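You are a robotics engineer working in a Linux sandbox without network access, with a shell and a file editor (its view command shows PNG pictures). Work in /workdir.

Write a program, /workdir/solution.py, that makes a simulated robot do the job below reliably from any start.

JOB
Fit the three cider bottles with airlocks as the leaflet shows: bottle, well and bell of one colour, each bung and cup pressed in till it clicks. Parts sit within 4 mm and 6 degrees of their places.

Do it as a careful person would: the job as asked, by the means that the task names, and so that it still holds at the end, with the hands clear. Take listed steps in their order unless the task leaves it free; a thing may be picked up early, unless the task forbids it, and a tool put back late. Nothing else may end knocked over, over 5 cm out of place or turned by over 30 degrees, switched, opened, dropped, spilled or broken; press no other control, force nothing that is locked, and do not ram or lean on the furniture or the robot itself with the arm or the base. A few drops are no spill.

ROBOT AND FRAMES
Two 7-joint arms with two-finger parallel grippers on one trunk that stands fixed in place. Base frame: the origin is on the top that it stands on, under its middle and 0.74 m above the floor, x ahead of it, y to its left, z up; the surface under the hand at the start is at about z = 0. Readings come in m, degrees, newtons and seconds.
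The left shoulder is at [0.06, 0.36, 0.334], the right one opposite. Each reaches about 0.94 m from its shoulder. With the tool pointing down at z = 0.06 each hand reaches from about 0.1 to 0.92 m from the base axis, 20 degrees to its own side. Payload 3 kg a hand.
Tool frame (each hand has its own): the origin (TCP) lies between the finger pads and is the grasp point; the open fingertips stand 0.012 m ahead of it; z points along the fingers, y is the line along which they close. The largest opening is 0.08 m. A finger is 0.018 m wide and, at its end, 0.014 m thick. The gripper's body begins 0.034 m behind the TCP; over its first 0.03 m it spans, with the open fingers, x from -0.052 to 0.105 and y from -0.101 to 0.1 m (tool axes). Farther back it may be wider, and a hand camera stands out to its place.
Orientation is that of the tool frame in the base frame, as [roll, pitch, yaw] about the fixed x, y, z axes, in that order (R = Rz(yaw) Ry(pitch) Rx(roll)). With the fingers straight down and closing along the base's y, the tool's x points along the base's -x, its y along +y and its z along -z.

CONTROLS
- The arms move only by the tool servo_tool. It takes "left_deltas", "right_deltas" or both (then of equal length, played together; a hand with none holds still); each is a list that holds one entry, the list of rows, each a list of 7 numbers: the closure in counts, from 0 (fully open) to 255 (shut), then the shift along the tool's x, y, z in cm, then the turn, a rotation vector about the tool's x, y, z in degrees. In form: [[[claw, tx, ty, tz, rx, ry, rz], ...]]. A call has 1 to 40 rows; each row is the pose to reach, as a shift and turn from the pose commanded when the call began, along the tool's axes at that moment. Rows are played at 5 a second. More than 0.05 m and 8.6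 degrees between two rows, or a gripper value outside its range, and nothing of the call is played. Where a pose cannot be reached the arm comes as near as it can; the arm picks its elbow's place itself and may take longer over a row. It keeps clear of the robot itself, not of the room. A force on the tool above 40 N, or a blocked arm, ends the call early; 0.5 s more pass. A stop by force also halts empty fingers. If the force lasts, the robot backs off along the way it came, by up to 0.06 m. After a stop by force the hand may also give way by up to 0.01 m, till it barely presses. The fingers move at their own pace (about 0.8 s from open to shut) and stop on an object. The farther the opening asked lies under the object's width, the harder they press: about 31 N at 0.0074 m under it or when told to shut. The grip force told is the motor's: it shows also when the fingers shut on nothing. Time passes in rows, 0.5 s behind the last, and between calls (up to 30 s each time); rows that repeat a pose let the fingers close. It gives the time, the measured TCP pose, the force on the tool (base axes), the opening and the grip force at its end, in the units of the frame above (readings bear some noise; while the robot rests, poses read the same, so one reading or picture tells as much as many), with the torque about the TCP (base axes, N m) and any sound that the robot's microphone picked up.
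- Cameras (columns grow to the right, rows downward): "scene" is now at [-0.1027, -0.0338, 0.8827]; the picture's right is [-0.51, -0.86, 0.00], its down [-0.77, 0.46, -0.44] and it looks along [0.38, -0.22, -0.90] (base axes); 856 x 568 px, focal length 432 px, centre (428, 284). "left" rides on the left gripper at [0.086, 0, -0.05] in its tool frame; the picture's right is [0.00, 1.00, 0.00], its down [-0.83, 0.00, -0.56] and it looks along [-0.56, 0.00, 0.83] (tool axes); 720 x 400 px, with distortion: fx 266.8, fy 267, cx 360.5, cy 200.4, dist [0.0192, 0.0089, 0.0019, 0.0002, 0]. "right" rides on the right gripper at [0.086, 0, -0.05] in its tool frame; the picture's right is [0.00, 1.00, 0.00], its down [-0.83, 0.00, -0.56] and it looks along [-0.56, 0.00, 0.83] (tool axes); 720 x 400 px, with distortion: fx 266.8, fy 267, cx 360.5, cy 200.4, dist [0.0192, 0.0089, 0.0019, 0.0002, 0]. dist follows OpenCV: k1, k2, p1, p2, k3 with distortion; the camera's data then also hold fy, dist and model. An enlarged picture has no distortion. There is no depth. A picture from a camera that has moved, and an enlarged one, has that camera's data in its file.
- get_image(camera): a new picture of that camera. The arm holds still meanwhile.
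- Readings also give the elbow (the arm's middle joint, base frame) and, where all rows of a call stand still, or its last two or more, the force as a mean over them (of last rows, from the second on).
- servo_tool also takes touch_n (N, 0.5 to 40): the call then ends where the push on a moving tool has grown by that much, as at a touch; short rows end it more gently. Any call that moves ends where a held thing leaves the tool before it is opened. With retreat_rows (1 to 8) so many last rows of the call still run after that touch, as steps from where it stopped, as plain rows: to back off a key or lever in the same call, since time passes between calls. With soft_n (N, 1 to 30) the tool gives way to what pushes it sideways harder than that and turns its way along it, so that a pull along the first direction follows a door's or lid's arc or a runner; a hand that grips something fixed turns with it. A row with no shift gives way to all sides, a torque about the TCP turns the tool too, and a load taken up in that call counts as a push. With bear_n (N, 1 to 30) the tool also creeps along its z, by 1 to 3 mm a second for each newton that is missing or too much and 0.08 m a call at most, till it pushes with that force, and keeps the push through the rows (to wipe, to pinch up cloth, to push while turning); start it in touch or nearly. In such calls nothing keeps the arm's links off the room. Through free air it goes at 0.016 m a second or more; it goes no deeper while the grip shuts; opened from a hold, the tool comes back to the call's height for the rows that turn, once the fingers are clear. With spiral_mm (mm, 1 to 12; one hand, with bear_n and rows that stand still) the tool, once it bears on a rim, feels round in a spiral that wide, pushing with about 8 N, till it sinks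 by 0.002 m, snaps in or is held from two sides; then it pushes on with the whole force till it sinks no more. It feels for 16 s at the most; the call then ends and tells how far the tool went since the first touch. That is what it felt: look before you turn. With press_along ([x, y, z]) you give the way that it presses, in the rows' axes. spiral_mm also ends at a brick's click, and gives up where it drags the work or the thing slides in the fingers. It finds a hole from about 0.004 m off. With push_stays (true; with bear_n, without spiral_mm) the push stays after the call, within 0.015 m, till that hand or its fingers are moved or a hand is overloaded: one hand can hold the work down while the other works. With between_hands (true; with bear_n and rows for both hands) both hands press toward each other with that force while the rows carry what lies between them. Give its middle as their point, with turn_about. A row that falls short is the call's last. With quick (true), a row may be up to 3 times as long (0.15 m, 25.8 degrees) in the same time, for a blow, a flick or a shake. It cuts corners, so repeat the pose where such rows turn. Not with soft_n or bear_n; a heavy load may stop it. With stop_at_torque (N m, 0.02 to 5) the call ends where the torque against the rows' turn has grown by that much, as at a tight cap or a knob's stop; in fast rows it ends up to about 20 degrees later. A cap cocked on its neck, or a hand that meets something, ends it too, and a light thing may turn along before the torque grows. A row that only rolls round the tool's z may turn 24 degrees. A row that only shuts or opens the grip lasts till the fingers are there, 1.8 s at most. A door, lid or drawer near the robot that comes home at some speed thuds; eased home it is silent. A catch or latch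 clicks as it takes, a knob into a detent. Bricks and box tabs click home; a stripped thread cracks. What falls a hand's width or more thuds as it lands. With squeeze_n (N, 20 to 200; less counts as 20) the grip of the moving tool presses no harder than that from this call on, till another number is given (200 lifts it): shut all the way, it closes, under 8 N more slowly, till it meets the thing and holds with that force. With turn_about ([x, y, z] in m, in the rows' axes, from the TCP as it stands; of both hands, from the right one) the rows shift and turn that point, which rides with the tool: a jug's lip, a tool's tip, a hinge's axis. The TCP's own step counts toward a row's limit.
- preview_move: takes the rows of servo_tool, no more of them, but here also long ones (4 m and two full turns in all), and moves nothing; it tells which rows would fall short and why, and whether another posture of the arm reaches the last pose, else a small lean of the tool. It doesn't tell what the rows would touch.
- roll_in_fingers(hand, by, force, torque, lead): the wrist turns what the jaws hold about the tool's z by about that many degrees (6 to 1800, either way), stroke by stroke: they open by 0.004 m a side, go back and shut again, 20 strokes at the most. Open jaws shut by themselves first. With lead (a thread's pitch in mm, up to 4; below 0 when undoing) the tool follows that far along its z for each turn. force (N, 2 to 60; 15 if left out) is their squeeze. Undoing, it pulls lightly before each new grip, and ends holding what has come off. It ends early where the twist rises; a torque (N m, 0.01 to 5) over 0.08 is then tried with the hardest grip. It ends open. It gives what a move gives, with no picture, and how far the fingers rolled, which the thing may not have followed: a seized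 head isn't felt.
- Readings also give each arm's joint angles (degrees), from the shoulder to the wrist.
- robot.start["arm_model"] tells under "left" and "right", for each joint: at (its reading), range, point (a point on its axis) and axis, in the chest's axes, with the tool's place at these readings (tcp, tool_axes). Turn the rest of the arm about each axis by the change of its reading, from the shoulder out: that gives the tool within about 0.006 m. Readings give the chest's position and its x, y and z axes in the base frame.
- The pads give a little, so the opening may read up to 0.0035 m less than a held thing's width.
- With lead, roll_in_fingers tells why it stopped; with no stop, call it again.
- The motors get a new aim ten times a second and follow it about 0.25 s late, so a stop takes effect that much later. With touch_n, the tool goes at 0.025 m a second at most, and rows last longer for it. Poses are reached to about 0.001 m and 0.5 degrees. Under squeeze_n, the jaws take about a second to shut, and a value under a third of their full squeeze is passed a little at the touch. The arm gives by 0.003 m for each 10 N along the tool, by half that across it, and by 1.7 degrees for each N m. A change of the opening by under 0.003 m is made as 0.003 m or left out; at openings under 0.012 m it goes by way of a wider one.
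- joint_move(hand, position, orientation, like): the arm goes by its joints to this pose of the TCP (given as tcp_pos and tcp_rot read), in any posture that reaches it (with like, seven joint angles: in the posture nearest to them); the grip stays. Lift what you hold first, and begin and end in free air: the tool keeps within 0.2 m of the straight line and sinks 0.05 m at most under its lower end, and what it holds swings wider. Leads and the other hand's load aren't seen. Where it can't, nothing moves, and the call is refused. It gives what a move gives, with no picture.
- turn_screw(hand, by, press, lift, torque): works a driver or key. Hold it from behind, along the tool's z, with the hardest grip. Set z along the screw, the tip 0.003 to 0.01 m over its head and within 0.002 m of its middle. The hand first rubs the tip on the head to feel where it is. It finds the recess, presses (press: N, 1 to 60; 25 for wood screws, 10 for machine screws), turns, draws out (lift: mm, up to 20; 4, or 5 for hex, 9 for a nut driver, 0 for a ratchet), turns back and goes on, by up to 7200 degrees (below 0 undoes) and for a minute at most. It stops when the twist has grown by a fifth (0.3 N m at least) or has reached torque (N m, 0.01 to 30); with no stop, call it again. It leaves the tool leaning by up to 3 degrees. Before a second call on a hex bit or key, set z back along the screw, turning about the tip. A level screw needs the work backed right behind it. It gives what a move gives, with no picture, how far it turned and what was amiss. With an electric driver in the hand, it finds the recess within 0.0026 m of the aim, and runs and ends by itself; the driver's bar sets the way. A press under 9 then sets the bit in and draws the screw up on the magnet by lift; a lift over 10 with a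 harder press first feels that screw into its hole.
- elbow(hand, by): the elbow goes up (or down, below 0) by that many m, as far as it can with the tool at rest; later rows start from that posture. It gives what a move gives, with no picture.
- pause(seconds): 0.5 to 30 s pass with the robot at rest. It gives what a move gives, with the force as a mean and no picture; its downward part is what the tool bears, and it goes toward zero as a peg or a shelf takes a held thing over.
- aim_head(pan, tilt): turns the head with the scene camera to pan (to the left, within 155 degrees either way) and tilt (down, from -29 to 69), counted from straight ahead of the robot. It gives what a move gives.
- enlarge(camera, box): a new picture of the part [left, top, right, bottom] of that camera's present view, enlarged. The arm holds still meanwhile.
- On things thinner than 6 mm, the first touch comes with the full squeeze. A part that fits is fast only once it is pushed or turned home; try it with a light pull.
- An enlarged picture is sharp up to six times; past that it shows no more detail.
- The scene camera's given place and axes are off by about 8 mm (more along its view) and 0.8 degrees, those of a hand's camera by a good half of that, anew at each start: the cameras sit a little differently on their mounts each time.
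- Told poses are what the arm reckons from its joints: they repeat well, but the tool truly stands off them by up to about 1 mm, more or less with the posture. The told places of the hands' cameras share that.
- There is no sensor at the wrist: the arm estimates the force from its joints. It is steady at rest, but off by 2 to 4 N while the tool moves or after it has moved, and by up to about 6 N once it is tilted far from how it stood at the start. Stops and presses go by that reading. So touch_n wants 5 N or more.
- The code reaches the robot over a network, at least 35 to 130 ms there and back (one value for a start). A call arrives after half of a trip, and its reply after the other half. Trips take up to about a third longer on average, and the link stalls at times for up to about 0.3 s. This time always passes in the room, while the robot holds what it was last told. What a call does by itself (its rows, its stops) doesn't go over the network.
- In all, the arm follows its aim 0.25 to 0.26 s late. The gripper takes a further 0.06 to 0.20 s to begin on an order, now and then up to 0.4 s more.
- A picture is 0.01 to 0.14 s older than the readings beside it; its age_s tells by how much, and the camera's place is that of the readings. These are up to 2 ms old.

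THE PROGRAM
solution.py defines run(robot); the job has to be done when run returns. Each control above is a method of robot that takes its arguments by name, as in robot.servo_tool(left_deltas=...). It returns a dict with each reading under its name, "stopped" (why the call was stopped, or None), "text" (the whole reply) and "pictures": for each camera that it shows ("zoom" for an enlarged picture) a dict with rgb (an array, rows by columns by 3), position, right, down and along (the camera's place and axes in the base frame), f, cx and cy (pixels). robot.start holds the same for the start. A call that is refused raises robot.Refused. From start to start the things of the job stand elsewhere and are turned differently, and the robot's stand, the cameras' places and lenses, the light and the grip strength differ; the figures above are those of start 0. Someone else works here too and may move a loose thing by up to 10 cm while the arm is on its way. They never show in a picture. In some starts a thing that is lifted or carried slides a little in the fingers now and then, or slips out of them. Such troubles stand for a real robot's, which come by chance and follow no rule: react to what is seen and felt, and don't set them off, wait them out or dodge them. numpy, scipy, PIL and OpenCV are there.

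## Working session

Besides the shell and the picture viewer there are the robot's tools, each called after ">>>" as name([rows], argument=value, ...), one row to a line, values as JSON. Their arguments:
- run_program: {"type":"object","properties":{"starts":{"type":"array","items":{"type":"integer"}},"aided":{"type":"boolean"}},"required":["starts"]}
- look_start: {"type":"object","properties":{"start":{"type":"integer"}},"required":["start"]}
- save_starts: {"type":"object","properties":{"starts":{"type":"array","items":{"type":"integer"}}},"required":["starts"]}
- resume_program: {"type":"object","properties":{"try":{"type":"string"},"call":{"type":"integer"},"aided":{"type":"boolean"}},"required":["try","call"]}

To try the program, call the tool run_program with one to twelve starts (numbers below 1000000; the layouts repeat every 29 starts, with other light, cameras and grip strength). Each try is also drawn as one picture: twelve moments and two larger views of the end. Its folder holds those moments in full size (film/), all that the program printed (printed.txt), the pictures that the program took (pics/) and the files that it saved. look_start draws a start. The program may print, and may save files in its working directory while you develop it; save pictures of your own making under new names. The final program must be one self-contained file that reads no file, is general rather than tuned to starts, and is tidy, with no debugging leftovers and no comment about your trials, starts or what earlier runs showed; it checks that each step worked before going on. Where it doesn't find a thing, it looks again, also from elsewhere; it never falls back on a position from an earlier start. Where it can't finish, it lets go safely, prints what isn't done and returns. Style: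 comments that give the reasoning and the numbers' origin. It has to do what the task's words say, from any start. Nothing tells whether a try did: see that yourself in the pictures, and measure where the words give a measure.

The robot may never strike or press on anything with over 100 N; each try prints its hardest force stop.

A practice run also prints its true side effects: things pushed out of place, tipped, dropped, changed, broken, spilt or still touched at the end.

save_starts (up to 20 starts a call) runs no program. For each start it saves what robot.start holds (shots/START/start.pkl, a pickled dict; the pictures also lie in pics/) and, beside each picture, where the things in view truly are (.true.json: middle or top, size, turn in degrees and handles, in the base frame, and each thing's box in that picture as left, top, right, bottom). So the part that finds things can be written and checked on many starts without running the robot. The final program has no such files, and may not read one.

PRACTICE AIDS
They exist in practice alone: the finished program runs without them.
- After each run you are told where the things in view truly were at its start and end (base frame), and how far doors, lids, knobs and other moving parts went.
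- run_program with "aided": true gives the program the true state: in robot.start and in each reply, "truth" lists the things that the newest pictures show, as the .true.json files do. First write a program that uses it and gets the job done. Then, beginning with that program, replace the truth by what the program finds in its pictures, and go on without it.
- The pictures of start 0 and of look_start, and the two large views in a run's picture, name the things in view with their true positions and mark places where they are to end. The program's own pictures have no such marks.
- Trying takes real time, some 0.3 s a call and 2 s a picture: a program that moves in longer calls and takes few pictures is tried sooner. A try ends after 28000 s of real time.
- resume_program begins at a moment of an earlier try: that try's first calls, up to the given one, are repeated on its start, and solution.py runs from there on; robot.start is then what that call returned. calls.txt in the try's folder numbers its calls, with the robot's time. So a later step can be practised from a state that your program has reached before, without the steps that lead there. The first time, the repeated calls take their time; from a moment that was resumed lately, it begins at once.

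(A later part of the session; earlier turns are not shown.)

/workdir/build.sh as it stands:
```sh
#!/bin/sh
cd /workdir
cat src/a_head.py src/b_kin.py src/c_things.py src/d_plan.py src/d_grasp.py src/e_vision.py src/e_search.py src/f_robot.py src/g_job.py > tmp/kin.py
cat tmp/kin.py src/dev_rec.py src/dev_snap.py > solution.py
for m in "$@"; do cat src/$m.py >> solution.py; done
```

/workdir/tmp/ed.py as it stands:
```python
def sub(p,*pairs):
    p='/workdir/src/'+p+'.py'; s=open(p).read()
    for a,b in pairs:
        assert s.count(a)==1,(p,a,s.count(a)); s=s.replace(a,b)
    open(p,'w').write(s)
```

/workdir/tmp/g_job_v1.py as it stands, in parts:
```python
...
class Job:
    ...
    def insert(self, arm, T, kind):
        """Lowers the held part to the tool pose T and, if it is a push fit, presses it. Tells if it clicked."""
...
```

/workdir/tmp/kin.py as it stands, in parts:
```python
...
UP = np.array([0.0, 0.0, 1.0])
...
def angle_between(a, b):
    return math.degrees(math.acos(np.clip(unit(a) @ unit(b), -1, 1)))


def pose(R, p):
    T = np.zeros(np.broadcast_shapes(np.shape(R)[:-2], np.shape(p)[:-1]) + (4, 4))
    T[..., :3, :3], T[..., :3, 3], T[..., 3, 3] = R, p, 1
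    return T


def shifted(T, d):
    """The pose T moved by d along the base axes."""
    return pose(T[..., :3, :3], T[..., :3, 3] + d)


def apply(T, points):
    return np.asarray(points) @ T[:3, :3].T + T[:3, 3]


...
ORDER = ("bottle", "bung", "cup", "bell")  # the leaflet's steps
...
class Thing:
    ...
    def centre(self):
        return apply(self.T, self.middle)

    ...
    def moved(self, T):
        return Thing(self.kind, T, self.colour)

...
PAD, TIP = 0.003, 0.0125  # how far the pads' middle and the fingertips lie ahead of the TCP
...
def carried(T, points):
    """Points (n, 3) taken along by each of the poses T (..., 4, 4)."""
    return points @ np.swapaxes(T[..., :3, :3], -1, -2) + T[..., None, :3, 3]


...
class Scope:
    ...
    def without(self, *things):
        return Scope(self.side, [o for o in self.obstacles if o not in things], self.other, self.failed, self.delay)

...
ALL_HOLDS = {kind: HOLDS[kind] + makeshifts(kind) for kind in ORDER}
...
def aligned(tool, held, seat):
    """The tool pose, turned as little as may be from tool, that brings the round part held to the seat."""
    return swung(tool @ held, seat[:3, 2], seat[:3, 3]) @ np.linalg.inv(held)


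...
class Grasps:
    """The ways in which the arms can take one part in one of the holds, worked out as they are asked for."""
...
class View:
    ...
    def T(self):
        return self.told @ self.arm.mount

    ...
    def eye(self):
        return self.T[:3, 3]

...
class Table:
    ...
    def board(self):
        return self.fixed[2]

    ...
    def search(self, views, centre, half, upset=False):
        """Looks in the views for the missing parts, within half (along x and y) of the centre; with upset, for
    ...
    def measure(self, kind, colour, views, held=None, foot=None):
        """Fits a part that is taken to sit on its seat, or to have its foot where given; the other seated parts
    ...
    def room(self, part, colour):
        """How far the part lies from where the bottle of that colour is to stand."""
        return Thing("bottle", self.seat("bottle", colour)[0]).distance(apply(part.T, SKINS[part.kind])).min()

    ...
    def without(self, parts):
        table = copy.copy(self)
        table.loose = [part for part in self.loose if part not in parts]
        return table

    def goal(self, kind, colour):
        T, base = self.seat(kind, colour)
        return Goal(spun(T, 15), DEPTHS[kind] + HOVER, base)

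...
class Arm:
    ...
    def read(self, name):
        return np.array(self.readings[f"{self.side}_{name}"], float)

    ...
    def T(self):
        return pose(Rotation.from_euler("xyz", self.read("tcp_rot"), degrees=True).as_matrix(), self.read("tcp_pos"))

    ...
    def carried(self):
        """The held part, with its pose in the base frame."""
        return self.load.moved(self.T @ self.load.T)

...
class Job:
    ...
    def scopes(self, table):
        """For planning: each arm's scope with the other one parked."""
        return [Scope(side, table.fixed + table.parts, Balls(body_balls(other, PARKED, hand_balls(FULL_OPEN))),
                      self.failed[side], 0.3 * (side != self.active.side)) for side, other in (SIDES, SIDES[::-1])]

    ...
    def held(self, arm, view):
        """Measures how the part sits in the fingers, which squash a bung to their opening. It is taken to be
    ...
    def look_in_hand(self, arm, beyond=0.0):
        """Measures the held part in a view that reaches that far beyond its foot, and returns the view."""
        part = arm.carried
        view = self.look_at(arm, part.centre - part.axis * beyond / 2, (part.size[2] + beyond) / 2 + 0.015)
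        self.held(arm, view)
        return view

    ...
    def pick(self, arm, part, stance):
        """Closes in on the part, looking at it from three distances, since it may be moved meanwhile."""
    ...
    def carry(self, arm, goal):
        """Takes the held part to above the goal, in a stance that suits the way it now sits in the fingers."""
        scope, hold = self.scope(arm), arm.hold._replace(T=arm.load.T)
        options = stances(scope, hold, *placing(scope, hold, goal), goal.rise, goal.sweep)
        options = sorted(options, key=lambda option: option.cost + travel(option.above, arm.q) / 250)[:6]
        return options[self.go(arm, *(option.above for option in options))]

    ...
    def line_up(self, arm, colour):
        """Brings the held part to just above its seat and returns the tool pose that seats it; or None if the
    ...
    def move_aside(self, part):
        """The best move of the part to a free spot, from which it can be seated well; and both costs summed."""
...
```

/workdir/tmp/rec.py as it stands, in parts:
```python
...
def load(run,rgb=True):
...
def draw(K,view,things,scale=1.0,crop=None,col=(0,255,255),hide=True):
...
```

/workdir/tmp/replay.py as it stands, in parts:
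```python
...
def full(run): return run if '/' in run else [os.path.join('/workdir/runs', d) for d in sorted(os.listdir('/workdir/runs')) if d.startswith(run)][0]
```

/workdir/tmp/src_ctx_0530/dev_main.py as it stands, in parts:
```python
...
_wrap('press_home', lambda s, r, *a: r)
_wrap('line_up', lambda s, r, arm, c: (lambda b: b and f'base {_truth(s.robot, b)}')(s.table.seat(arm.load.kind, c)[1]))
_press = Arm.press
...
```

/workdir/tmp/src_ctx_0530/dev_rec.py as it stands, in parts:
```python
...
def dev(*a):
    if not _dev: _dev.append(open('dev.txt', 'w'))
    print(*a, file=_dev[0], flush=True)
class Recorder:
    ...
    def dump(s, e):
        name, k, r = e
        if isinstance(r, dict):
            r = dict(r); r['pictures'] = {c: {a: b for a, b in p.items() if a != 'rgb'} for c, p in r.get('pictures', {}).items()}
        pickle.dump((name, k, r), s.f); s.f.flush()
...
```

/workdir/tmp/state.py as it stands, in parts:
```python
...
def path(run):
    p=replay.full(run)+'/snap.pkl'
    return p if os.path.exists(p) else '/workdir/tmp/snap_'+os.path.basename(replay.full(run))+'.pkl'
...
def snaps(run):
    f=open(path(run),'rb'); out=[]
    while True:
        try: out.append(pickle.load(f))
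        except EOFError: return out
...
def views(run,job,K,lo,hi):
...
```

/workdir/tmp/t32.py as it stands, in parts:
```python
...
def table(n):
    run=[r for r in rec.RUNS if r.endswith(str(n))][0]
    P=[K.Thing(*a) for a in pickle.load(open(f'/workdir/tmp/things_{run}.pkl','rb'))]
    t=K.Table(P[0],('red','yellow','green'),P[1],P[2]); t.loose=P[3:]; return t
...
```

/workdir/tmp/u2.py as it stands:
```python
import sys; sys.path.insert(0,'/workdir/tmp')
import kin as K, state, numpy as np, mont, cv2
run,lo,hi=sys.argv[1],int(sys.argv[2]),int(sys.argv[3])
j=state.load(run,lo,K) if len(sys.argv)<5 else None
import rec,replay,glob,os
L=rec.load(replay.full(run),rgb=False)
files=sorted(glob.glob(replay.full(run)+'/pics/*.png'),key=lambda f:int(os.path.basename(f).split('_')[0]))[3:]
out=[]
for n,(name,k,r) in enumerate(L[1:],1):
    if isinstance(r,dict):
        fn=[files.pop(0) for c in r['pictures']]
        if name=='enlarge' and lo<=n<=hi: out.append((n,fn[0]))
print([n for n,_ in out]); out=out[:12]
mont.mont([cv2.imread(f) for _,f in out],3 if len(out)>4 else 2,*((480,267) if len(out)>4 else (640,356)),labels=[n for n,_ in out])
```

View /workdir/tmp/m.jpg

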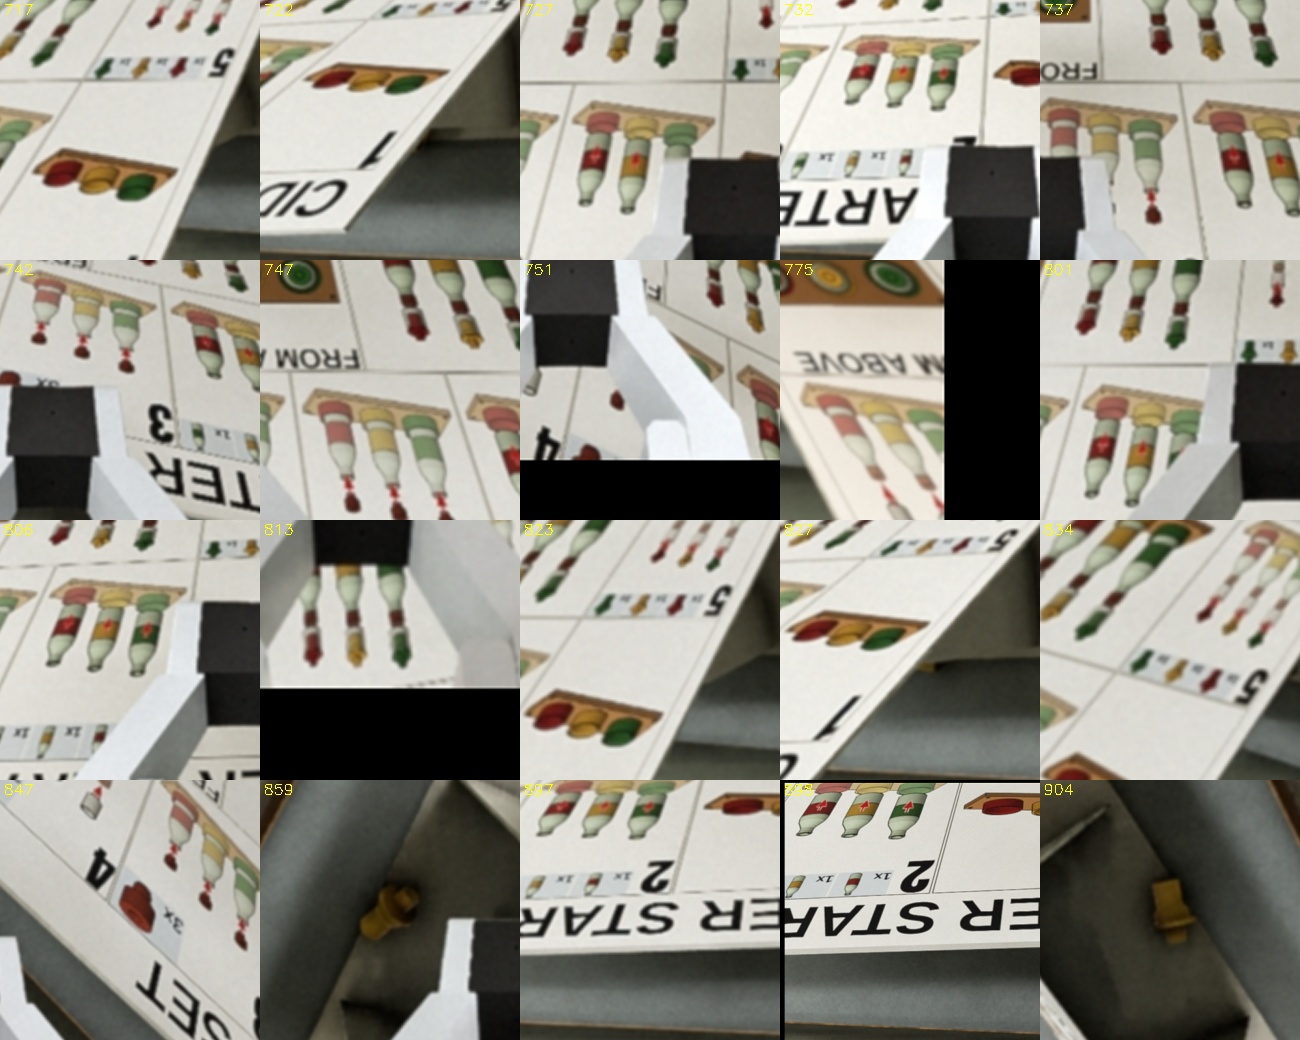

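```bash
cd /workdir/tmp; cat > d23.py <<'E'
import glob,re,numpy as np
rows=[];pr=[]
def err(l):
    m=re.search(r'err \[([^\]]*)\]',l); return np.array(m.group(1).split(),float) if m else None
for f in sorted(glob.glob('/workdir/runs/0[23]*/dev.txt')):
    L=open(f).read().split('\n'); kind=None; held=None; last={}
    for i,l in enumerate(L):
        if 'MOVE' in l: kind=next((k for k in('bottle','bung','cup','bell') if k in l.split(' at ')[0]),None); first=True; col=re.search(r'-> (\w+)',l); col=col and col.group(1)
        if ' held ' in l and 'sup' in l: held=l
        if ' proud ' in l and err(l) is not None:
            w=l.split(); last[w[3],w[4]]=err(l); pr.append((w[3],w[5]!='None',*err(l)[:2]))
        if 'line_up base' in l and err(l) is not None and err(held) is not None and first:
            first=False
            nxt=next((x for x in L[i:] if ' enter ' in x),''); seg=L[i:L.index(nxt,i)] if nxt else []
            b={'bung':'bottle','cup':'bung','bell':'cup'}[kind]
            rows.append((f[14:26],kind,int(re.search(r'slant (-?\d+)',held).group(1)),err(l)[:2],err(held)[:2],last.get((b,col),[np.nan]*2)[:2],any('went since' in x for x in seg),'True' in nxt))
for kind in('bung','cup','bell'):
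  for lo,hi in((-180,-50),(-50,-10),(-10,25),(25,65),(65,181)):
    R=[r for r in rows if r[1]==kind and lo<=r[2]<hi]
    if not R: continue
    n=lambda f:np.array([np.linalg.norm(f(r)) for r in R]); s=lambda a:f'{np.nanmedian(a):.1f}/{np.nanmax(a):.1f}'
    print(kind,lo,hi,'n',len(R),'base',s(n(lambda r:r[3])),'held',s(n(lambda r:r[4])),'rel',s(n(lambda r:r[3]-r[4])),'prior',s(n(lambda r:r[5])),'prior-rel',s(n(lambda r:r[5]-r[4])),'spiral',sum(r[6] for r in R),'fail',sum(not r[7] for r in R))
for k in('bottle','bung','cup','bell'):
  for ok in(True,False):
    a=np.array([p[2:] for p in pr if p[0]==k and p[1]==ok and abs(p[2])<20])
    if len(a): print(k,ok,len(a),'mean',a.mean(0).round(1),'sd',a.std(0).round(1))
E
python d23.py; sed -n 137,268p ../src/e_vision.py
```

```text
bung -180 -50 n 2 base 4.1/5.1 held 2.0/2.1 rel 6.0/6.9 prior 2.8/2.8 prior-rel 4.7/4.8 spiral 2 fail 2
bung -50 -10 n 10 base 2.0/4.8 held 2.3/4.2 rel 2.3/3.7 prior 2.2/3.5 prior-rel 2.4/6.2 spiral 0 fail 0
bung -10 25 n 18 base 2.0/3.1 held 1.3/2.2 rel 0.8/2.1 prior 2.4/3.2 prior-rel 1.9/3.9 spiral 0 fail 0
bung 25 65 n 6 base 1.1/1.7 held 0.6/1.5 rel 0.6/1.7 prior 2.4/3.2 prior-rel 3.0/4.7 spiral 1 fail 0
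bung 65 181 n 6 base 2.4/3.4 held 1.6/2.8 rel 2.6/5.8 prior 2.2/2.6 prior-rel 1.8/4.2 spiral 2 fail 2
cup -180 -50 n 15 base 1.7/27.4 held 1.4/2.8 rel 1.4/26.0 prior 1.1/2.2 prior-rel 1.7/4.0 spiral 1 fail 0
cup -50 -10 n 12 base 1.6/3.4 held 1.1/1.8 rel 1.3/3.4 prior 1.4/3.9 prior-rel 1.6/4.5 spiral 1 fail 0
cup 25 65 n 1 base 2.5/2.5 held 1.4/1.4 rel 1.7/1.7 prior 2.5/2.5 prior-rel 1.7/1.7 spiral 0 fail 0
cup 65 181 n 10 base 1.2/23.1 held 1.2/3.3 rel 1.8/21.1 prior 1.2/1.7 prior-rel 1.4/2.7 spiral 1 fail 1
bell -180 -50 n 2 base 2.9/3.2 held 0.5/0.5 rel 2.6/3.1 prior 1.4/1.8 prior-rel 1.4/1.4 spiral 2 fail 0
bell -50 -10 n 5 base 2.6/3.0 held 1.3/2.4 rel 1.7/2.3 prior 2.2/2.6 prior-rel 3.4/4.2 spiral 2 fail 0
bell -10 25 n 13 base 1.6/3.3 held 1.4/2.9 rel 1.4/2.5 prior 1.8/4.0 prior-rel 2.1/3.8 spiral 3 fail 0
bell 25 65 n 9 base 0.7/6.2 held 0.9/1.7 rel 1.2/5.9 prior 1.9/3.0 prior-rel 1.9/3.5 spiral 3 fail 1
bell 65 181 n 1 base 1.7/1.7 held 1.0/1.0 rel 1.3/1.3 prior 2.0/2.0 prior-rel 1.4/1.4 spiral 0 fail 0
bottle True 42 mean [-0.3  0.2] sd [2.  1.2]
bottle False 12 mean [-0.2 -0.3] sd [0.7 0.8]
bung True 55 mean [-0.3 -0.2] sd [1.2 0.9]
bung False 12 mean [ 0.8 50.6] sd [ 1.4 86.7]
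cup True 37 mean [ 0.5 -0.5] sd [1.4 1.3]
cup False 20 mean [2.8 9.5] sd [ 4.5 89.3]
bell True 56 mean [-0.1 -0.2] sd [1.3 0.9]
bell False 1 mean [-0.2  0.8] sd [0. 0.]
class Contour:
    """The lines of a thing that one view can show, as points and tangents in the thing's axes."""

    def __init__(self, thing, view, others=()):
        self.view = view
        points, tangents = thing.edges(view.eye, max(4 * view.pixel(thing.centre), thing.radius / 14))
        seen = view.shows(apply(thing.T, points))
        for hider in (thing, *others):
            seen[seen] = ~hider.hides(apply(thing.T, points[seen]), view.eye)
        self.points, self.tangents = points[seen], tangents[seen]

    def match(self, T, sigma):
        """Looks for edges square to each line with the thing at T, within about sigma (m). Returns the points,
        the directions in which moving them closes the gap, the gaps (m) and how sure each is (0 to 1)."""
        view, camera = self.view, self.view.T
        points = apply(T, self.points)
        uv = view.project(points)
        along = unit(view.project(apply(T, self.points + 0.0005 * self.tangents)) - uv)
        normal = along @ [[0, 1], [-1, 0]]
        depth = (points - camera[:3, 3]) @ camera[:3, 2]
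        pixel = depth[:, None] / view.f
        step = np.maximum(pixel, sigma / 3)
        places = uv[:, None] + (np.arange(-10, 11) * step / pixel)[..., None] * normal[:, None]
        a, b, c = (sample(view.tones, places + k * (step / pixel * along)[:, None]) for k in (-1, 0, 1))
        profile = (a + b + c) / 3
        strength = np.linalg.norm(np.nan_to_num(profile[:, 2:] - profile[:, :-2]), axis=-1)
        before, here, after = strength[:, :-2], strength[:, 1:-1], strength[:, 2:]
        peak = (here > before) & (here >= after) & (before > 0) & (after > 0)
        gaps = (np.arange(-8, 9) + 0.5 * (after - before) / np.maximum(2 * here - before - after, 1e-6)) * step
        # An edge that crosses the line, rather than running along it, does not count.
        here = np.maximum(here - np.linalg.norm(np.nan_to_num(a - c)[:, 2:-2], axis=-1), 0)
        # The picture's grain makes steps of about 0.03, the outline of a cup on the table about 0.2.
        belief = peak * here ** 2 / (here ** 2 + 0.12 ** 2) * np.exp(-0.5 * (gaps / np.maximum(sigma, pixel)) ** 2)
        total = belief.sum(1)
        gap = (belief * np.where(peak, gaps, 0)).sum(1) / (total + 1e-9)
        direction = np.c_[normal, -(normal * (uv - view.middle)).sum(1) / view.f] @ camera[:3, :3].T
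        return points, direction, gap, total / (total + 0.2)


def nudged(T, change, about):
    """The pose T shifted by change[:3] and turned by the rotation vector change[3:] about a point."""
    R = Rotation.from_rotvec(change[3:]).as_matrix()
    return pose(R, about + change[:3] - R @ about) @ T


def fit(thing, views, sigmas, leeway, others=(), axes=np.eye(3)):
    """Draws the thing's lines onto the edges in the views, narrowing the search through the sigmas. The
    leeway is how far it may well be off, along and about the axes (m, degrees). The others may hide parts of it.
    Returns the thing and the share of its lines that the pictures bear out."""
    axes = np.kron(np.eye(2), axes)
    stiffness = axes / np.r_[leeway[:3], np.radians(leeway[3:])] ** 2 @ axes.T
    moved, support = np.zeros(6), 0.0
    for sigma in sigmas:
        contours = [Contour(thing, view, others) for view in views]
        contours = [c for c in contours if len(c.points) > 8]
        for _ in range(3 if contours else 0):
            H, pull, sure = stiffness, -stiffness @ moved, []
            for contour in contours:
                points, direction, gap, weight = contour.match(thing.T, sigma)
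                J = np.c_[direction, np.cross(points - thing.centre, direction)]
                # Neighbouring points err alike, so a whole contour counts as some twenty readings.
                worth = weight * min(1.0, 20 / len(gap)) / (contour.view.pixel(thing.centre) ** 2 + sigma ** 2 / 4)
                H, pull = H + J.T * worth @ J, pull + J.T * worth @ gap
                sure.append(weight)
            change = np.linalg.solve(H, pull)
            thing, moved = thing.moved(nudged(thing.T, change, thing.centre)), moved + change
            support = np.concatenate(sure).mean()
    return thing, support


STANDING = (0.02, 0.02, 0.0005, 0.1, 0.1, 10)  # the leeway of a thing that stands flat on the table


# The seam between a black pad and its white finger, in tool axes with y counted from the pad's face.
SEAM = np.array(chain((0.0088, 0.0095, -0.004), (0.0088, 0.0095, 0.009), 10)
                + chain((0.0078, 0.0095, -0.005), (-0.0052, 0.0095, -0.005), 10))


def find_tcp(views):
    """Where the TCP lies in a camera's own axes, going by the seams of both fingers in its wide views. The search
    spans about four times what a mount is off: 4 mm across the view, 7 mm along it."""
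    offset = np.zeros(3)
    for step, counts in ((0.0015, (11, 11, 19)), (0.0005, (4, 4, 8)), (0.0002, (4, 4, 6))):
        offsets = offset + step * np.array(list(itertools.product(*(range(-n, n + 1) for n in counts))))
        contrast = np.zeros((2, len(offsets)))
        for view, finger, way in itertools.product(views, (0, 1), (1, -1)):
            points = (SEAM + [0, view.opening / 2 + way * max(step, 0.0004), 0]) * [1, 1 - 2 * finger, 1]
            uv = view.project(apply(view.tool, points) + (offsets @ view.T[:3, :3].T)[:, None])
            contrast[finger] += way * np.nan_to_num(sample(lightness(view.rgb.mean(-1)), uv)).sum(1)
        offset = offsets[np.maximum(contrast, 0).prod(0).argmax()]
    return apply(np.linalg.inv(views[0].T), views[0].tool[:3, 3]) + offset


def calibrate(rack, views):
    """Sets the mounts of the cameras so that all views agree on one rack and show the fingers where they are.
    Returns that rack."""
    sightings = []
    for view in views:
        found = find_wells(view, rack.centre, (0.09, 0.2))
        if found:
            seen, support = fit(found[0], [view], (0.003, 0.0015, 0.0007), (0.01, 0.01, 0.01, 1, 1, 3))
            contour = Contour(seen, view)
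            points, direction, gap, weight = contour.match(seen.T, 0.0007)
            # Each edge found is a plane through the eye, which stays put in the camera's own axes.
            scale = np.sqrt(weight * 40 / len(gap)) / view.pixel(seen.centre)
            if support > 0.35:
                sightings.append((view, contour.points, direction @ view.T[:3, :3], gap, scale))
    arms = list(dict.fromkeys(view.arm for view in views))
    wide = [[view for view in views if view.wide and view.arm is arm] for arm in arms]
    marks = [(own[0], find_tcp(own)) for own in wide if own]
    # The task's figures: a mount is off by some millimetres, more along its view, and by half a degree; a told
    # pose is off by up to 1 mm.
    mount_spread, pose_spread = np.array([0.004, 0.004, 0.007, 0.006, 0.006, 0.006]), np.repeat([0.0004, 0.001], 3)

    def unpack(x):
        x = x.reshape(-1, 6)
        mounts = {arm: nudged(np.eye(4), row * mount_spread, np.zeros(3)) for arm, row in zip(arms, x[1:])}
        return nudged(rack.T, x[0] * [0.03, 0.03, 0.003, 0.0005, 0.0005, 0.1], rack.centre), mounts, x[1 + len(arms):]

    def errors(x):
        T, mounts, slips = unpack(x)
        out = [x] + [(apply(np.linalg.inv(view.told @ mounts[view.arm]), view.tool[:3, 3]) - tcp) / 0.0002
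                     for view, tcp in marks]
        for (view, points, direction, gap, scale), slip in zip(sightings, slips):
            camera = view.told @ mounts[view.arm] @ nudged(np.eye(4), slip * pose_spread, np.zeros(3))
            out.append(((apply(np.linalg.inv(camera) @ T, points) * direction).sum(1) - gap) * scale)
        return np.concatenate(out)

    T, mounts, _ = unpack(least_squares(errors, np.zeros(6 * (1 + len(arms) + len(sightings)))).x)
    for arm, mount in mounts.items():
        arm.mount = mount
    return rack.moved(shifted(T, -T[2, 3] * UP))
```

```bash
cd /workdir/tmp; export OMP_NUM_THREADS=1 OPENBLAS_NUM_THREADS=1; grep -n "proud bottle" ../runs/035_start334/dev.txt | cut -c1-150; sed -n 1,60p rec.py | grep -n "def draw" -A14; cat > d24.py <<'E'
import sys; sys.path.insert(0,'/workdir/tmp')
import kin as K, numpy as np, state, rec, cv2
from kin import *
run=sys.argv[1]; ims=[]
for n in map(int,sys.argv[2:]):
    j=state.load(run,n+1,K); v=state.views(run,j,K,n,n)[0]; arm=v.arm; a=j.arms[arm.side]
    j0=state.load(run,n,K)
    part=a.load.moved(v.tool@a.load.T); base=min(j.table.seated.values(),key=lambda p:np.linalg.norm(apply(p.T,p.size[2]*UP)-part.T[:3,3]))
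    ims.append(cv2.resize(rec.draw(K,v,[part,base],600,(part.T[:3,3],0.055)),(600,600)))
cv2.imwrite('m.jpg',np.hstack(ims))
E
python d24.py 035_start334 353 356
```

```text
25:[148] t=208 proud bottle green None sup 0.61 col 0.00 err [ 0.2 -0.3  1.1] tilt 0.2/0
26:[162] t=225 proud bottle green 0.1 sup 0.64 col 1.00 err [-1.7 -0.5  0.1] tilt 0.1/0
39:[189] t=258 proud bottle red None sup 0.67 col 0.30 err [-0.2  0.5  0.6] tilt 0.2/0
40:[194] t=263 proud bottle red 0.0 sup 0.61 col 1.00 err [-3.   0.2  0. ] tilt 0.1/0
53:[228] t=302 proud bottle yellow 0.0 sup 0.71 col 1.00 err [1.6 0.4 0. ] tilt 0.1/0
27:def draw(K,view,things,scale=1.0,crop=None,col=(0,255,255),hide=True):
28-    im=np.ascontiguousarray((np.clip(view.rgb,0,1)*255).astype(np.uint8)[:,:,::-1]); o=np.zeros(2)
29-    if crop is not None:
30-        c,r=crop; uv=view.project(np.array([c]))[0]; h=r/view.pixel(c); o=uv-h; scale=scale/(2*h)
31-        im=cv2.warpAffine(im,np.array([[scale,0,-o[0]*scale],[0,scale,-o[1]*scale]]),(int(2*h*scale+.5),)*2,flags=cv2.INTER_CUBIC)
32-    elif scale!=1: im=cv2.resize(im,None,fx=scale,fy=scale,interpolation=cv2.INTER_CUBIC); o=-np.ones(2)*(scale-1)/2/scale
33-    for t in things:
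34-        c=K.Contour(t,view)
35-        if not len(c.points): continue
36-        for p in (view.project(K.apply(t.T,c.points))-o)*scale:
37-            cv2.circle(im,(int(p[0]*8),int(p[1]*8)),8,col,-1,cv2.LINE_AA,3)
38-    return im
39-RUNS=['016_start116','018_start117','017_start118','017_start119','018_start120','016_start121','018_start122','018_start124','018_start126','018_start128','018_start132','018_start139','018_start140','018_start142','018_start143','018_start144']
40-def truths(L):
41-    T={}
snapshot 356 held
snapshot 353 held
snapshot 373 held
snapshot 356 held
```

View /workdir/tmp/m.jpg

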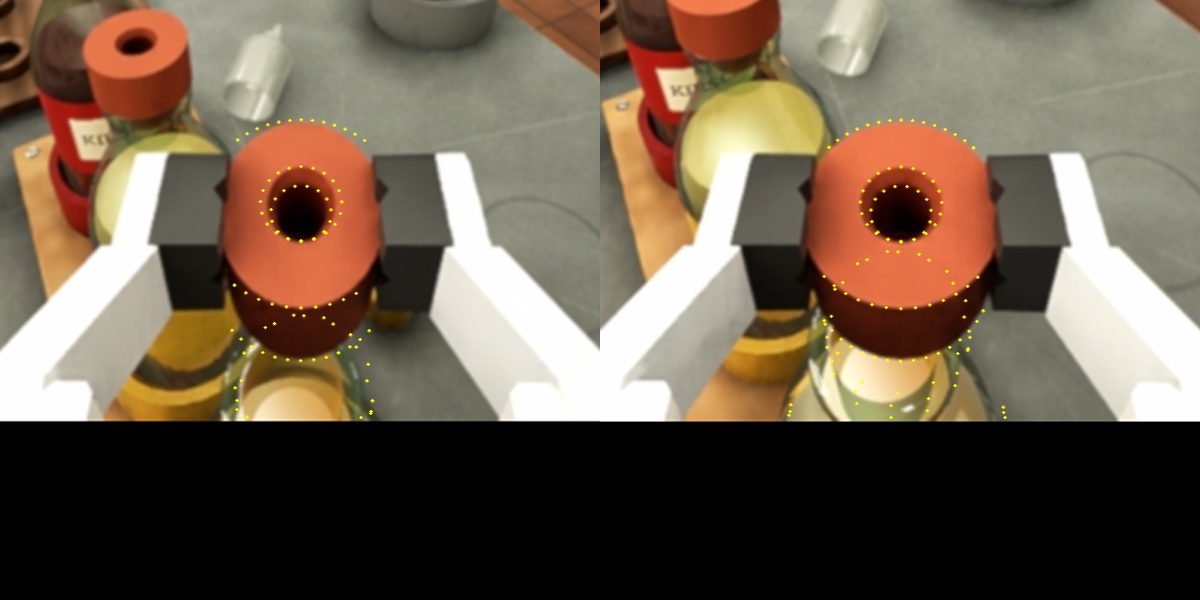

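```bash
cd /workdir/tmp; export OMP_NUM_THREADS=1 OPENBLAS_NUM_THREADS=1; cat > d25.py <<'E'
import sys,glob,re,io,contextlib,os,pickle; sys.path.insert(0,'/workdir/tmp')
import kin as K, numpy as np, state, rec, replay
from kin import *
out=[]
for d in sorted(glob.glob('/workdir/runs/0[23]*')):
    run=os.path.basename(d)
    if not os.path.exists(d+'/snap.pkl') or not os.path.exists(d+'/dev.txt'): continue
    T=open(d+'/dev.txt').read()
    if 'base err' not in T or '_start' not in run: continue
    try: S=state.snaps(run); L=rec.load(d,rgb=False)
    except Exception as e: continue
    left={}
    for i,s in enumerate(S):
        if s['tag']=='proud' and i and S[i-1]['tag']=='held':
            for k,v in s['seated'].items():
                if k not in S[i-1]['seated']: left[k]=v[1]
        if s['tag']=='held' and i+1<len(S) and S[i-1]['tag']=='held' and S[i-2]['tag']=='held' and S[i-3]['tag']!='held':
            a=s['arms'][s['active']]; kind=a['load'][0]
            if kind=='bottle': continue
            try:
              with contextlib.redirect_stdout(io.StringIO()):
                k=[x for x in S if x['n']>=s['n']].index(s) if False else 0
                j=state.load(run,s['n'],K); v=state.views(run,j,K,s['n'],s['n'])[0]
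            except Exception as e: continue
            arm=j.arms[s['active']]
            if not arm.load: continue
            j.held(arm,v); part=arm.carried; under=ORDER[ORDER.index(kind)-1]
            c=[k for k in j.table.seated if k[0]==under and np.linalg.norm(j.table.seated[k].T[:2,3]-part.T[:2,3])<.012]
            if not c or c[0] not in left: continue
            c=c[0]; tr=next(r['truth'] for _,_,r in L[:s['n']+1][::-1] if isinstance(r,dict) and r.get('truth'))
            def true(p):
                ts=[np.array(t.get('middle',t.get('centre'))) for t in tr if p.kind in t['name']]
                return min(ts,key=lambda t:np.linalg.norm(t-p.centre)) if ts else np.full(3,np.nan)
            cur=j.table.measure(under,c[1],[v],part)[0]
            j.table.seated[c]=rel=j.table.seated[c].moved(pose(np.eye(3),[*left[c][:2,3],cur.T[2,3]]))
            new,sup=j.table.measure(under,c[1],[v],part)
            h=(part.centre-true(part))[:2]; e=lambda p:(apply(p.T,p.size[2]*UP)-true(rel))[:2]-h
            el=90-angle_between(v.eye-apply(rel.T,rel.size[2]*UP),UP)
            out.append((run,kind,el,sup,e(cur),e(rel),e(new)))
pickle.dump(out,open('d25.pkl','wb'))
for kind in ORDER[1:]:
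    R=[r for r in out if r[1]==kind and np.linalg.norm(r[5])<10]
    for lo,hi in((-90,25),(25,60),(60,91)):
        Q=[r for r in R if lo<=r[2]<hi]
        if not Q: continue
        s=lambda f:(lambda a:f'{np.median(a):.1f}/{np.max(a):.1f}')(np.array([1000*np.linalg.norm(f(r)) for r in Q]))
        print(kind,lo,hi,len(Q),'cur',s(lambda r:r[4]),'rel',s(lambda r:r[5]),'new',s(lambda r:r[6]),'avg',s(lambda r:(r[5]+r[6])/2))
E
time python d25.py
```

```text
bung -90 25 10 cur 2.6/6.9 rel 2.3/4.3 new 2.5/3.5 avg 2.3/3.6
bung 25 60 21 cur 0.9/3.9 rel 1.5/4.7 new 0.8/2.4 avg 0.8/3.1
bung 60 91 11 cur 1.3/5.8 rel 1.1/2.8 new 1.2/4.0 avg 1.3/3.4
cup -90 25 21 cur 1.2/4.6 rel 2.4/5.2 new 1.5/4.7 avg 1.5/4.2
cup 25 60 2 cur 1.0/1.5 rel 2.2/2.3 new 2.0/2.3 avg 2.1/2.3
cup 60 91 8 cur 1.6/21.0 rel 1.8/22.4 new 2.1/21.7 avg 2.1/22.0
bell -90 25 3 cur 2.5/4.3 rel 1.0/1.3 new 1.7/2.4 avg 1.2/1.4
bell 25 60 11 cur 1.8/2.7 rel 2.1/3.9 new 1.4/2.4 avg 1.4/2.6
bell 60 91 13 cur 1.4/6.4 rel 1.6/4.5 new 1.4/2.6 avg 1.3/2.8
real	1m7.533s
user	1m6.071s
sys	0m0.811s
```

```bash
cd /workdir/tmp; cat > e1.py <<'E'
import sys; sys.path.insert(0,'/workdir/tmp')
from ed import sub
sub('g_job',
('''    def line_up(self, arm, colour):
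        """Brings the held part to just above its seat and returns the tool pose that seats it; or None if the
        part has turned so far in the fingers that the hand needs another stance. Part and base are
        measured in one picture, so that most of the camera's error drops out."""
        table, kind = self.table, arm.load.kind
        for clear in (0.01, 0.006):
            view = self.look_in_hand(arm, 0.05)
            base = table.seat(kind, colour)[1]
            if base:
                seen, support = table.measure(base.kind, colour, [view], arm.carried)
                table.seated[base.kind, colour] = seen if support > 0.3 else base
            if angle_between(arm.carried.axis, UP) > 8:
                return None
            T = aligned(arm.T, arm.load.T, table.seat(kind, colour)[0])
''','''    def line_up(self, arm, colour, by_eye):
        """Brings the held part to just above its seat and returns the tool pose that seats it; or None if the
        part has turned so far in the fingers that the hand needs another stance. By eye, part and base are
        measured in one picture, so that most of the camera's error drops out; else the base is taken to be
        where the hand left it."""
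        table, kind = self.table, arm.load.kind
        for clear in (0.01, 0.006):
            view = self.look_in_hand(arm, 0.05)
            seat, base = table.seat(kind, colour)
            if base and by_eye:
                seen, support = table.measure(base.kind, colour, [view], arm.carried)
                seat[:2, 3] = apply(seen.T, seen.size[2] * UP)[:2] if support > 0.3 else seat[:2, 3]
            if angle_between(arm.carried.axis, UP) > 8:
                return None
            T = aligned(arm.T, arm.load.T, seat)
'''),
('''        """Fits the held part at the well of that colour, in up to three tries."""
        table, kind, clicks = self.table, arm.load.kind, arm.clicks
        for _ in range(3):
            stance = self.carry(arm, table.goal(kind, colour))
            hover, T = arm.T[2, 3], self.line_up(arm, colour)
''','''        """Fits the held part at the well of that colour, in up to three tries. The part may hide much of its base
        and so mislead the eye, which the second try therefore does without."""
        table, kind, clicks = self.table, arm.load.kind, arm.clicks
        for by_eye in (True, False, True):
            stance = self.carry(arm, table.goal(kind, colour))
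            hover, T = arm.T[2, 3], self.line_up(arm, colour, by_eye)
'''),
('''        table.seated[kind, colour] = part
        return part.T[2, 3] - seat[2]
''','''        # The hand tells to about 1 mm where it left the part, a slanting picture only to 2 or 3 mm.
        near = math.dist(part.T[:2, 3], left[:2]) < 0.006
        table.seated[kind, colour] = part.moved(pose(np.eye(3), [*left[:2], part.T[2, 3]])) if near else part
        return part.T[2, 3] - seat[2]
'''))
E
python e1.py; cd ..; sed -i "s/_wrap('line_up', lambda s, r, arm, c: /_wrap('line_up', lambda s, r, arm, c, e: /" src/dev_main.py; grep -n "survey\|MOVE\|TROUBLE" runs/035_start349/dev.txt | cut -c1-520 | head -30; for r in runs/*_start1 runs/*_start117 runs/*_start146 runs/*_start291 runs/*_start320; do echo $r; grep -h "MOVE bung" $r/dev.txt 2>/dev/null | cut -c1-140; done
```

```text
1:[65] t=62 survey [('green bottle', [0.252, 0.359, 0.084], 0), ('yellow bottle', [0.4, 0.441, 0.084], 0), ('red bottle', [0.137, 0.184, 0.083], 0), ('green bell', [0.401, -0.113, 0.028], 0), ('yellow bell', [0.263, -0.06, 0.044], 0), ('red bell', [0.175, -0.172, 0.028], 0), ('bung', [0.378, -0.43, 0.016], 0), ('bung', [0.171, -0.336, 0.016], 0), ('bung', [0.339, 0.01, 0.016], 0), ('cup', [0.405, 0.157, 0.019], 90), ('cup', [0.161, -0.267, 0.019], 90), ('cup', [0.143, -0.087, 0.019], 90)]
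2:[65] MOVE yellow bell at [ 0.263 -0.06   0.044] tilt 0 -> [0.251 0.552 0.057] left cost 1.3 slant 30 h 54.0 cpu 51
11:[110] MOVE cup at [ 0.143 -0.087  0.019] tilt 90 -> [0.406 0.276 0.022] left cost 2.0 slant -75 h 45.0 cpu 60
21:[146] MOVE cup at [ 0.161 -0.267  0.019] tilt 90 -> [ 0.287 -0.436  0.022] left cost 7.9 slant -60 h 59.0 cpu 73
30:[182] MOVE yellow bottle at [0.4   0.441 0.084] tilt 0 -> yellow left cost 0.4 slant 15 h 156.0 cpu 99
43:[217] MOVE green bottle at [0.252 0.359 0.084] tilt 0 -> green left cost 0.9 slant 45 h 156.0 cpu 102
57:[254] MOVE red bottle at [0.137 0.184 0.083] tilt 0 -> red right cost 1.2 slant -30 h 156.0 cpu 105
70:[298] MOVE bung at [ 0.378 -0.43   0.016] tilt 0 -> green right cost 0.6 slant 15 h 26.5 cpu 107
85:[336] MOVE bung at [0.339 0.01  0.016] tilt 0 -> yellow right cost 1.8 slant -30 h 30.0 cpu 111
101:[388] MOVE cup PUSHES bung by [ 0.015 -0.117  0.   ] at [0.405 0.157 0.019] tilt 90 -> [ 0.176 -0.279  0.085] right cost 6.4 slant -105 h 1.7 cpu 149
112:TROUBLE no way is found to take a bung [ 0.1497 -0.4116  0.0119]
114:TROUBLE no way is found to take a bung [ 0.1499 -0.4124  0.0155]
116:TROUBLE no way is found to take a bung [ 0.15   -0.4122  0.0123]
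118:TROUBLE no way is found to take a bung [ 0.1502 -0.4118  0.0153]
120:TROUBLE no way is found to take a bung [ 0.1511 -0.4121  0.0155]
122:TROUBLE no way is found to take a bung [ 0.1498 -0.4119  0.0153]
runs/002_start1
runs/004_start1
runs/005_start1
runs/006_start1
runs/007_start1
runs/008_start1
runs/009_start1
runs/010_start1
runs/011_start1
runs/016_start117
runs/018_start117
runs/019_start146
runs/020_start146
runs/021_start146
runs/022_start146
runs/026_start291
[299] MOVE bung at [ 0.38  -0.429  0.016] tilt 0 -> green right cost 0.6 slant 15 h 26.5 cpu 98
[339] MOVE bung at [0.34  0.01  0.016] tilt 0 -> yellow right cost 1.8 slant -30 h 30.0 cpu 101
[382] MOVE bung at [ 0.174 -0.336  0.016] tilt 0 -> [0.306 0.355 0.045] right cost 11.3 slant 60 h 43.0 cpu 109
runs/028_start320
[181] MOVE bung at [ 0.175 -0.336  0.016] tilt 0 -> [ 0.481 -0.498  0.045] right cost 9.4 slant 60 h 43.0 cpu 66
[316] MOVE bung at [ 0.38  -0.43   0.016] tilt 0 -> green right cost 0.6 slant 15 h 26.5 cpu 97
[352] MOVE bung at [0.34  0.01  0.016] tilt 0 -> yellow right cost 1.8 slant -30 h 30.0 cpu 100
[991] MOVE bung at [ 0.207 -0.442  0.015] tilt 90 -> red right cost 6.7 slant 75 h 27.8 cpu 857
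```

```bash
cd /workdir; ./build.sh dev_main; cd tmp; export OMP_NUM_THREADS=1 OPENBLAS_NUM_THREADS=1; sed -n 101,112p ../runs/035_start349/dev.txt | cut -c1-170; cat > d26.py <<'E'
import sys,time; sys.path.insert(0,'/workdir/tmp')
import kin as K, numpy as np, state
from kin import *
np.set_printoptions(precision=3,suppress=True)
def sl(T): return round(math.degrees(math.atan2(T[0, 2], -T[2, 2]))), round(1000 * apply(np.linalg.inv(T), PAD * UP)[2], 1)
for n,tag in((182,'before bottles'),(388,'after')):
  k=[i for i,s in enumerate([x for x in state.snaps('035_start349') if x['n']>=n]) if s['tag']=='move'][0]
  j=state.load('035_start349',n,K,k); t=j.table
  print([(str(p),p.centre) for p in t.loose if p.centre[1]<0], t.board.T[:3,3], t.rack.T[:3,3])
  b=min(t.loose,key=lambda p:np.linalg.norm(p.centre-[.17,-.336,.016]))
  for dx in(0,.003):
    b.T=shifted(b.T,[dx,0,0]); t0=time.time(); m,c=j.move_aside(b)
    print(tag,b.centre,m and (round(m.cost,1),m.side,sl(m.pick.hold.T),m.pick.hold.width,m.pick.T[:3,2],round(m.pick.hold.cost,1),round(m.pick.cost,1)),round(time.time()-t0))
E
python d26.py
```

```text
[388] MOVE cup PUSHES bung by [ 0.015 -0.117  0.   ] at [0.405 0.157 0.019] tilt 90 -> [ 0.176 -0.279  0.085] right cost 6.4 slant -105 h 1.7 cpu 149
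[395] t=550 relocate cup err [-1.9  1.9 -0.1] tilt 90.0/90 sup 0.57
[398] t=555 relocate cup err [-0.6  0.   1.8] tilt 90.0/90 sup 0.63
[398] t=555 relocate cup err [-0.6 -0.3  2. ] tilt 90.1/90 sup 0.61
[401] t=558 relocate cup err [-1.2  0.1  1.5] tilt 90.3/90 sup 0.53
[401] t=558 relocate cup err [-1.9  2.1  0.5] tilt 89.9/90 sup 0.56
[406] t=562 held sup 0.59 slant -106 h 1.4 y 0.4/-0.01 w 0.0075 g 28.9 err [-0.   1.4  0.7] tilt 90.4/90
[417] t=575 held sup 0.54 slant -104 h 2.2 y -0.4/0.00 w 0.0075 g 29.0 err [-0.7 -0.1 -0.2] tilt 168.7/169
[434] t=604 held sup 0.52 slant -107 h 1.2 y -0.3/0.00 w 0.0075 g 29.1 err [-1.2  0.7 -0.2] tilt 92.7/89
[440] t=613 relocate cup err [-4.6  0.7 -0.1] tilt 89.9/90 sup 0.62
[455] t=627 hunt missing [] cpu 156
TROUBLE no way is found to take a bung [ 0.1497 -0.4116  0.0119]
snapshot 182 move
[('green bell', array([ 0.401, -0.113,  0.028])), ('red bell', array([ 0.175, -0.172,  0.028])), ('bung', array([ 0.378, -0.43 ,  0.016])), ('bung', array([ 0.174, -0.336,  0.016])), ('cup', array([ 0.268, -0.445,  0.019]))] [ 0.317 -0.266 -0.   ] [0.268 0.05  0.   ]
before bottles [ 0.174 -0.336  0.016] None 4
before bottles [ 0.177 -0.336  0.016] None 3
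snapshot 388 move
[('green bell', array([ 0.401, -0.113,  0.028])), ('red bell', array([ 0.175, -0.172,  0.028])), ('bung', array([ 0.174, -0.336,  0.016])), ('cup', array([ 0.268, -0.445,  0.019]))] [ 0.318 -0.265 -0.   ] [0.268 0.05  0.   ]
after [ 0.174 -0.336  0.016] None 4
after [ 0.177 -0.336  0.016] None 4
```

```bash
cd /workdir/tmp; export OMP_NUM_THREADS=1 OPENBLAS_NUM_THREADS=1; grep -A12 "MOVE bung at \[ 0.17" ../runs/026_start291/dev.txt | cut -c1-150; grep -A8 "MOVE bung at \[ 0.17" ../runs/028_start320/dev.txt | cut -c1-200 | head -12; cat > d27.py <<'E'
import sys,time; sys.path.insert(0,'/workdir/tmp')
import kin as K, numpy as np, state
from kin import *
np.set_printoptions(precision=3,suppress=True)
def sl(T): return round(math.degrees(math.atan2(T[0, 2], -T[2, 2]))), round(1000 * apply(np.linalg.inv(T), PAD * UP)[2], 1)
for n,tag in((65,'first'),(182,'before bottles'),(388,'after')):
  k=[i for i,s in enumerate([x for x in state.snaps('035_start349') if x['n']>=n]) if s['tag']=='move'][0]
  j=state.load('035_start349',n,K,k); t=j.table
  b=min(t.loose,key=lambda p:np.linalg.norm(p.centre-[.17,-.336,.016])); b.T[:2,3]=[.174,-.336]
  for alone in (0,1):
    if alone: t.loose=[b]
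    g=Grasps(j.scopes(t),b,ALL_HOLDS); R=[(round(h.cost+g.room(k)[1].min(),1),sl(h.T),round(h.width,3),[round(p[0].cost,1) if p else None for p in (g.picks(k,s) for s in g.scopes)],g.room(k)[0][g.room(k)[1].argmin()][:3,2]) for k,h in enumerate(g.holds) if np.isfinite(g.room(k)[1].min())]
    print(tag,alone,len(R),'reachable',sum(any(r[3]) for r in R)); 
    for r in sorted(R,key=lambda r:(not any(r[3]),r[0]))[:4]: print('   ',r)
E
python d27.py
```

```text
[382] MOVE bung at [ 0.174 -0.336  0.016] tilt 0 -> [0.306 0.355 0.045] right cost 11.3 slant 60 h 43.0 cpu 109
[389] t=504 relocate bung  sup 0.81
TROUBLE the bung lies otherwise than planned for None
TROUBLE no way is found to take a bung None
TROUBLE no way is found to take a bung None
TROUBLE no way is found to take a bung None
TROUBLE no way is found to take a bung None
TROUBLE no way is found to take a bung None
TROUBLE no way is found to take a bung None
TROUBLE no way is found to take a bung None
TROUBLE no way is found to take a bung None
TROUBLE no way is found to take a bung None
TROUBLE no way is found to take a bung None
[181] MOVE bung at [ 0.175 -0.336  0.016] tilt 0 -> [ 0.481 -0.498  0.045] right cost 9.4 slant 60 h 43.0 cpu 66
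[198] t=285 relocate bung  sup 0.82
TROUBLE the bung lies otherwise than planned for None
[199] MOVE yellow bottle at [0.401 0.441 0.084] tilt 0 -> yellow left cost 0.7 slant 15 h 156.0 cpu 88
[211] t=321 relocate yellow bottle  sup 0.58
[214] t=325 relocate yellow bottle  sup 0.70
[214] t=325 relocate yellow bottle  sup 0.64
[217] t=329 relocate yellow bottle  sup 0.68
[217] t=329 relocate yellow bottle  sup 0.69
snapshot 65 move
first 0 0 reachable 0
first 1 0 reachable 0
snapshot 182 move
before bottles 0 0 reachable 0
before bottles 1 0 reachable 0
snapshot 388 move
after 0 0 reachable 0
after 1 0 reachable 0
```

```bash
cd /workdir/tmp; export OMP_NUM_THREADS=1 OPENBLAS_NUM_THREADS=1; ls ../runs/022_start146 ../runs/018_start117 | head -30; for r in 018_start117 022_start146 021_start146; do echo $r; grep -ih "bung\|done\|fitted" ../runs/$r/printed.txt | cut -c1-170 | grep -v "relocate\|held\|proud" | head -12; done; python u2.py 035_start349 440 456 x
```

```text
../runs/018_start117:
calls.txt
film
film.png
log.pkl
pics
printed.txt
solution.py

../runs/022_start146:
calls.txt
film
film.png
pics
printed.txt
probe.jsonl
solution.py
018_start117
022_start146
021_start146
[64] t=61 survey [('green bottle', [0.253, 0.358, 0.084], 0), ('yellow bottle', [0.401, 0.44, 0.084], 0), ('red bottle', [0.138, 0.183, 0.083], 0), ('green bell', [0.402,
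[255] MOVE bung at [ 0.379 -0.431  0.016] tilt 0 -> green right cost 0.7 slant -15 h 26.5 cpu 64
[297] MOVE bung at [0.341 0.009 0.016] tilt 0 -> yellow right cost 2.0 slant -30 h 26.5 cpu 69
[338] MOVE bung at [ 0.173 -0.337  0.016] tilt 0 -> red left cost 4.4 slant -30 h 30.0 cpu 71
[363] MOVE bung at [ 0.173 -0.337  0.016] tilt 0 -> red left cost 4.4 slant -30 h 30.0 cpu 72
[373] MOVE bung at [ 0.175 -0.336  0.016] tilt 0 -> red left cost 5.4 slant 45 h 33.5 cpu 74
[387] MOVE bung at [ 0.174 -0.336  0.016] tilt 0 -> red left cost 6.9 slant -30 h 30.0 cpu 75
[401] MOVE bung at [ 0.175 -0.337  0.016] tilt 0 -> [0.302 0.38  0.033] left cost 7.4 slant -30 h 30.0 cpu 79
[407] MOVE bung at [ 0.175 -0.337  0.016] tilt 0 -> [0.305 0.378 0.036] left cost 8.1 slant 45 h 33.5 cpu 83
[423] MOVE bung at [ 0.174 -0.336  0.016] tilt 0 -> red right cost 8.2 slant 45 h 33.5 cpu 87
[449] MOVE bung at [ 0.174 -0.337  0.016] tilt 0 -> [0.302 0.38  0.033] left cost 10.4 slant -30 h 30.0 cpu 91
[476] MOVE bung at [ 0.175 -0.336  0.016] tilt 0 -> red left cost 5.6 slant 45 h 33.5 cpu 93
[440, 450, 451, 454, 455]
```

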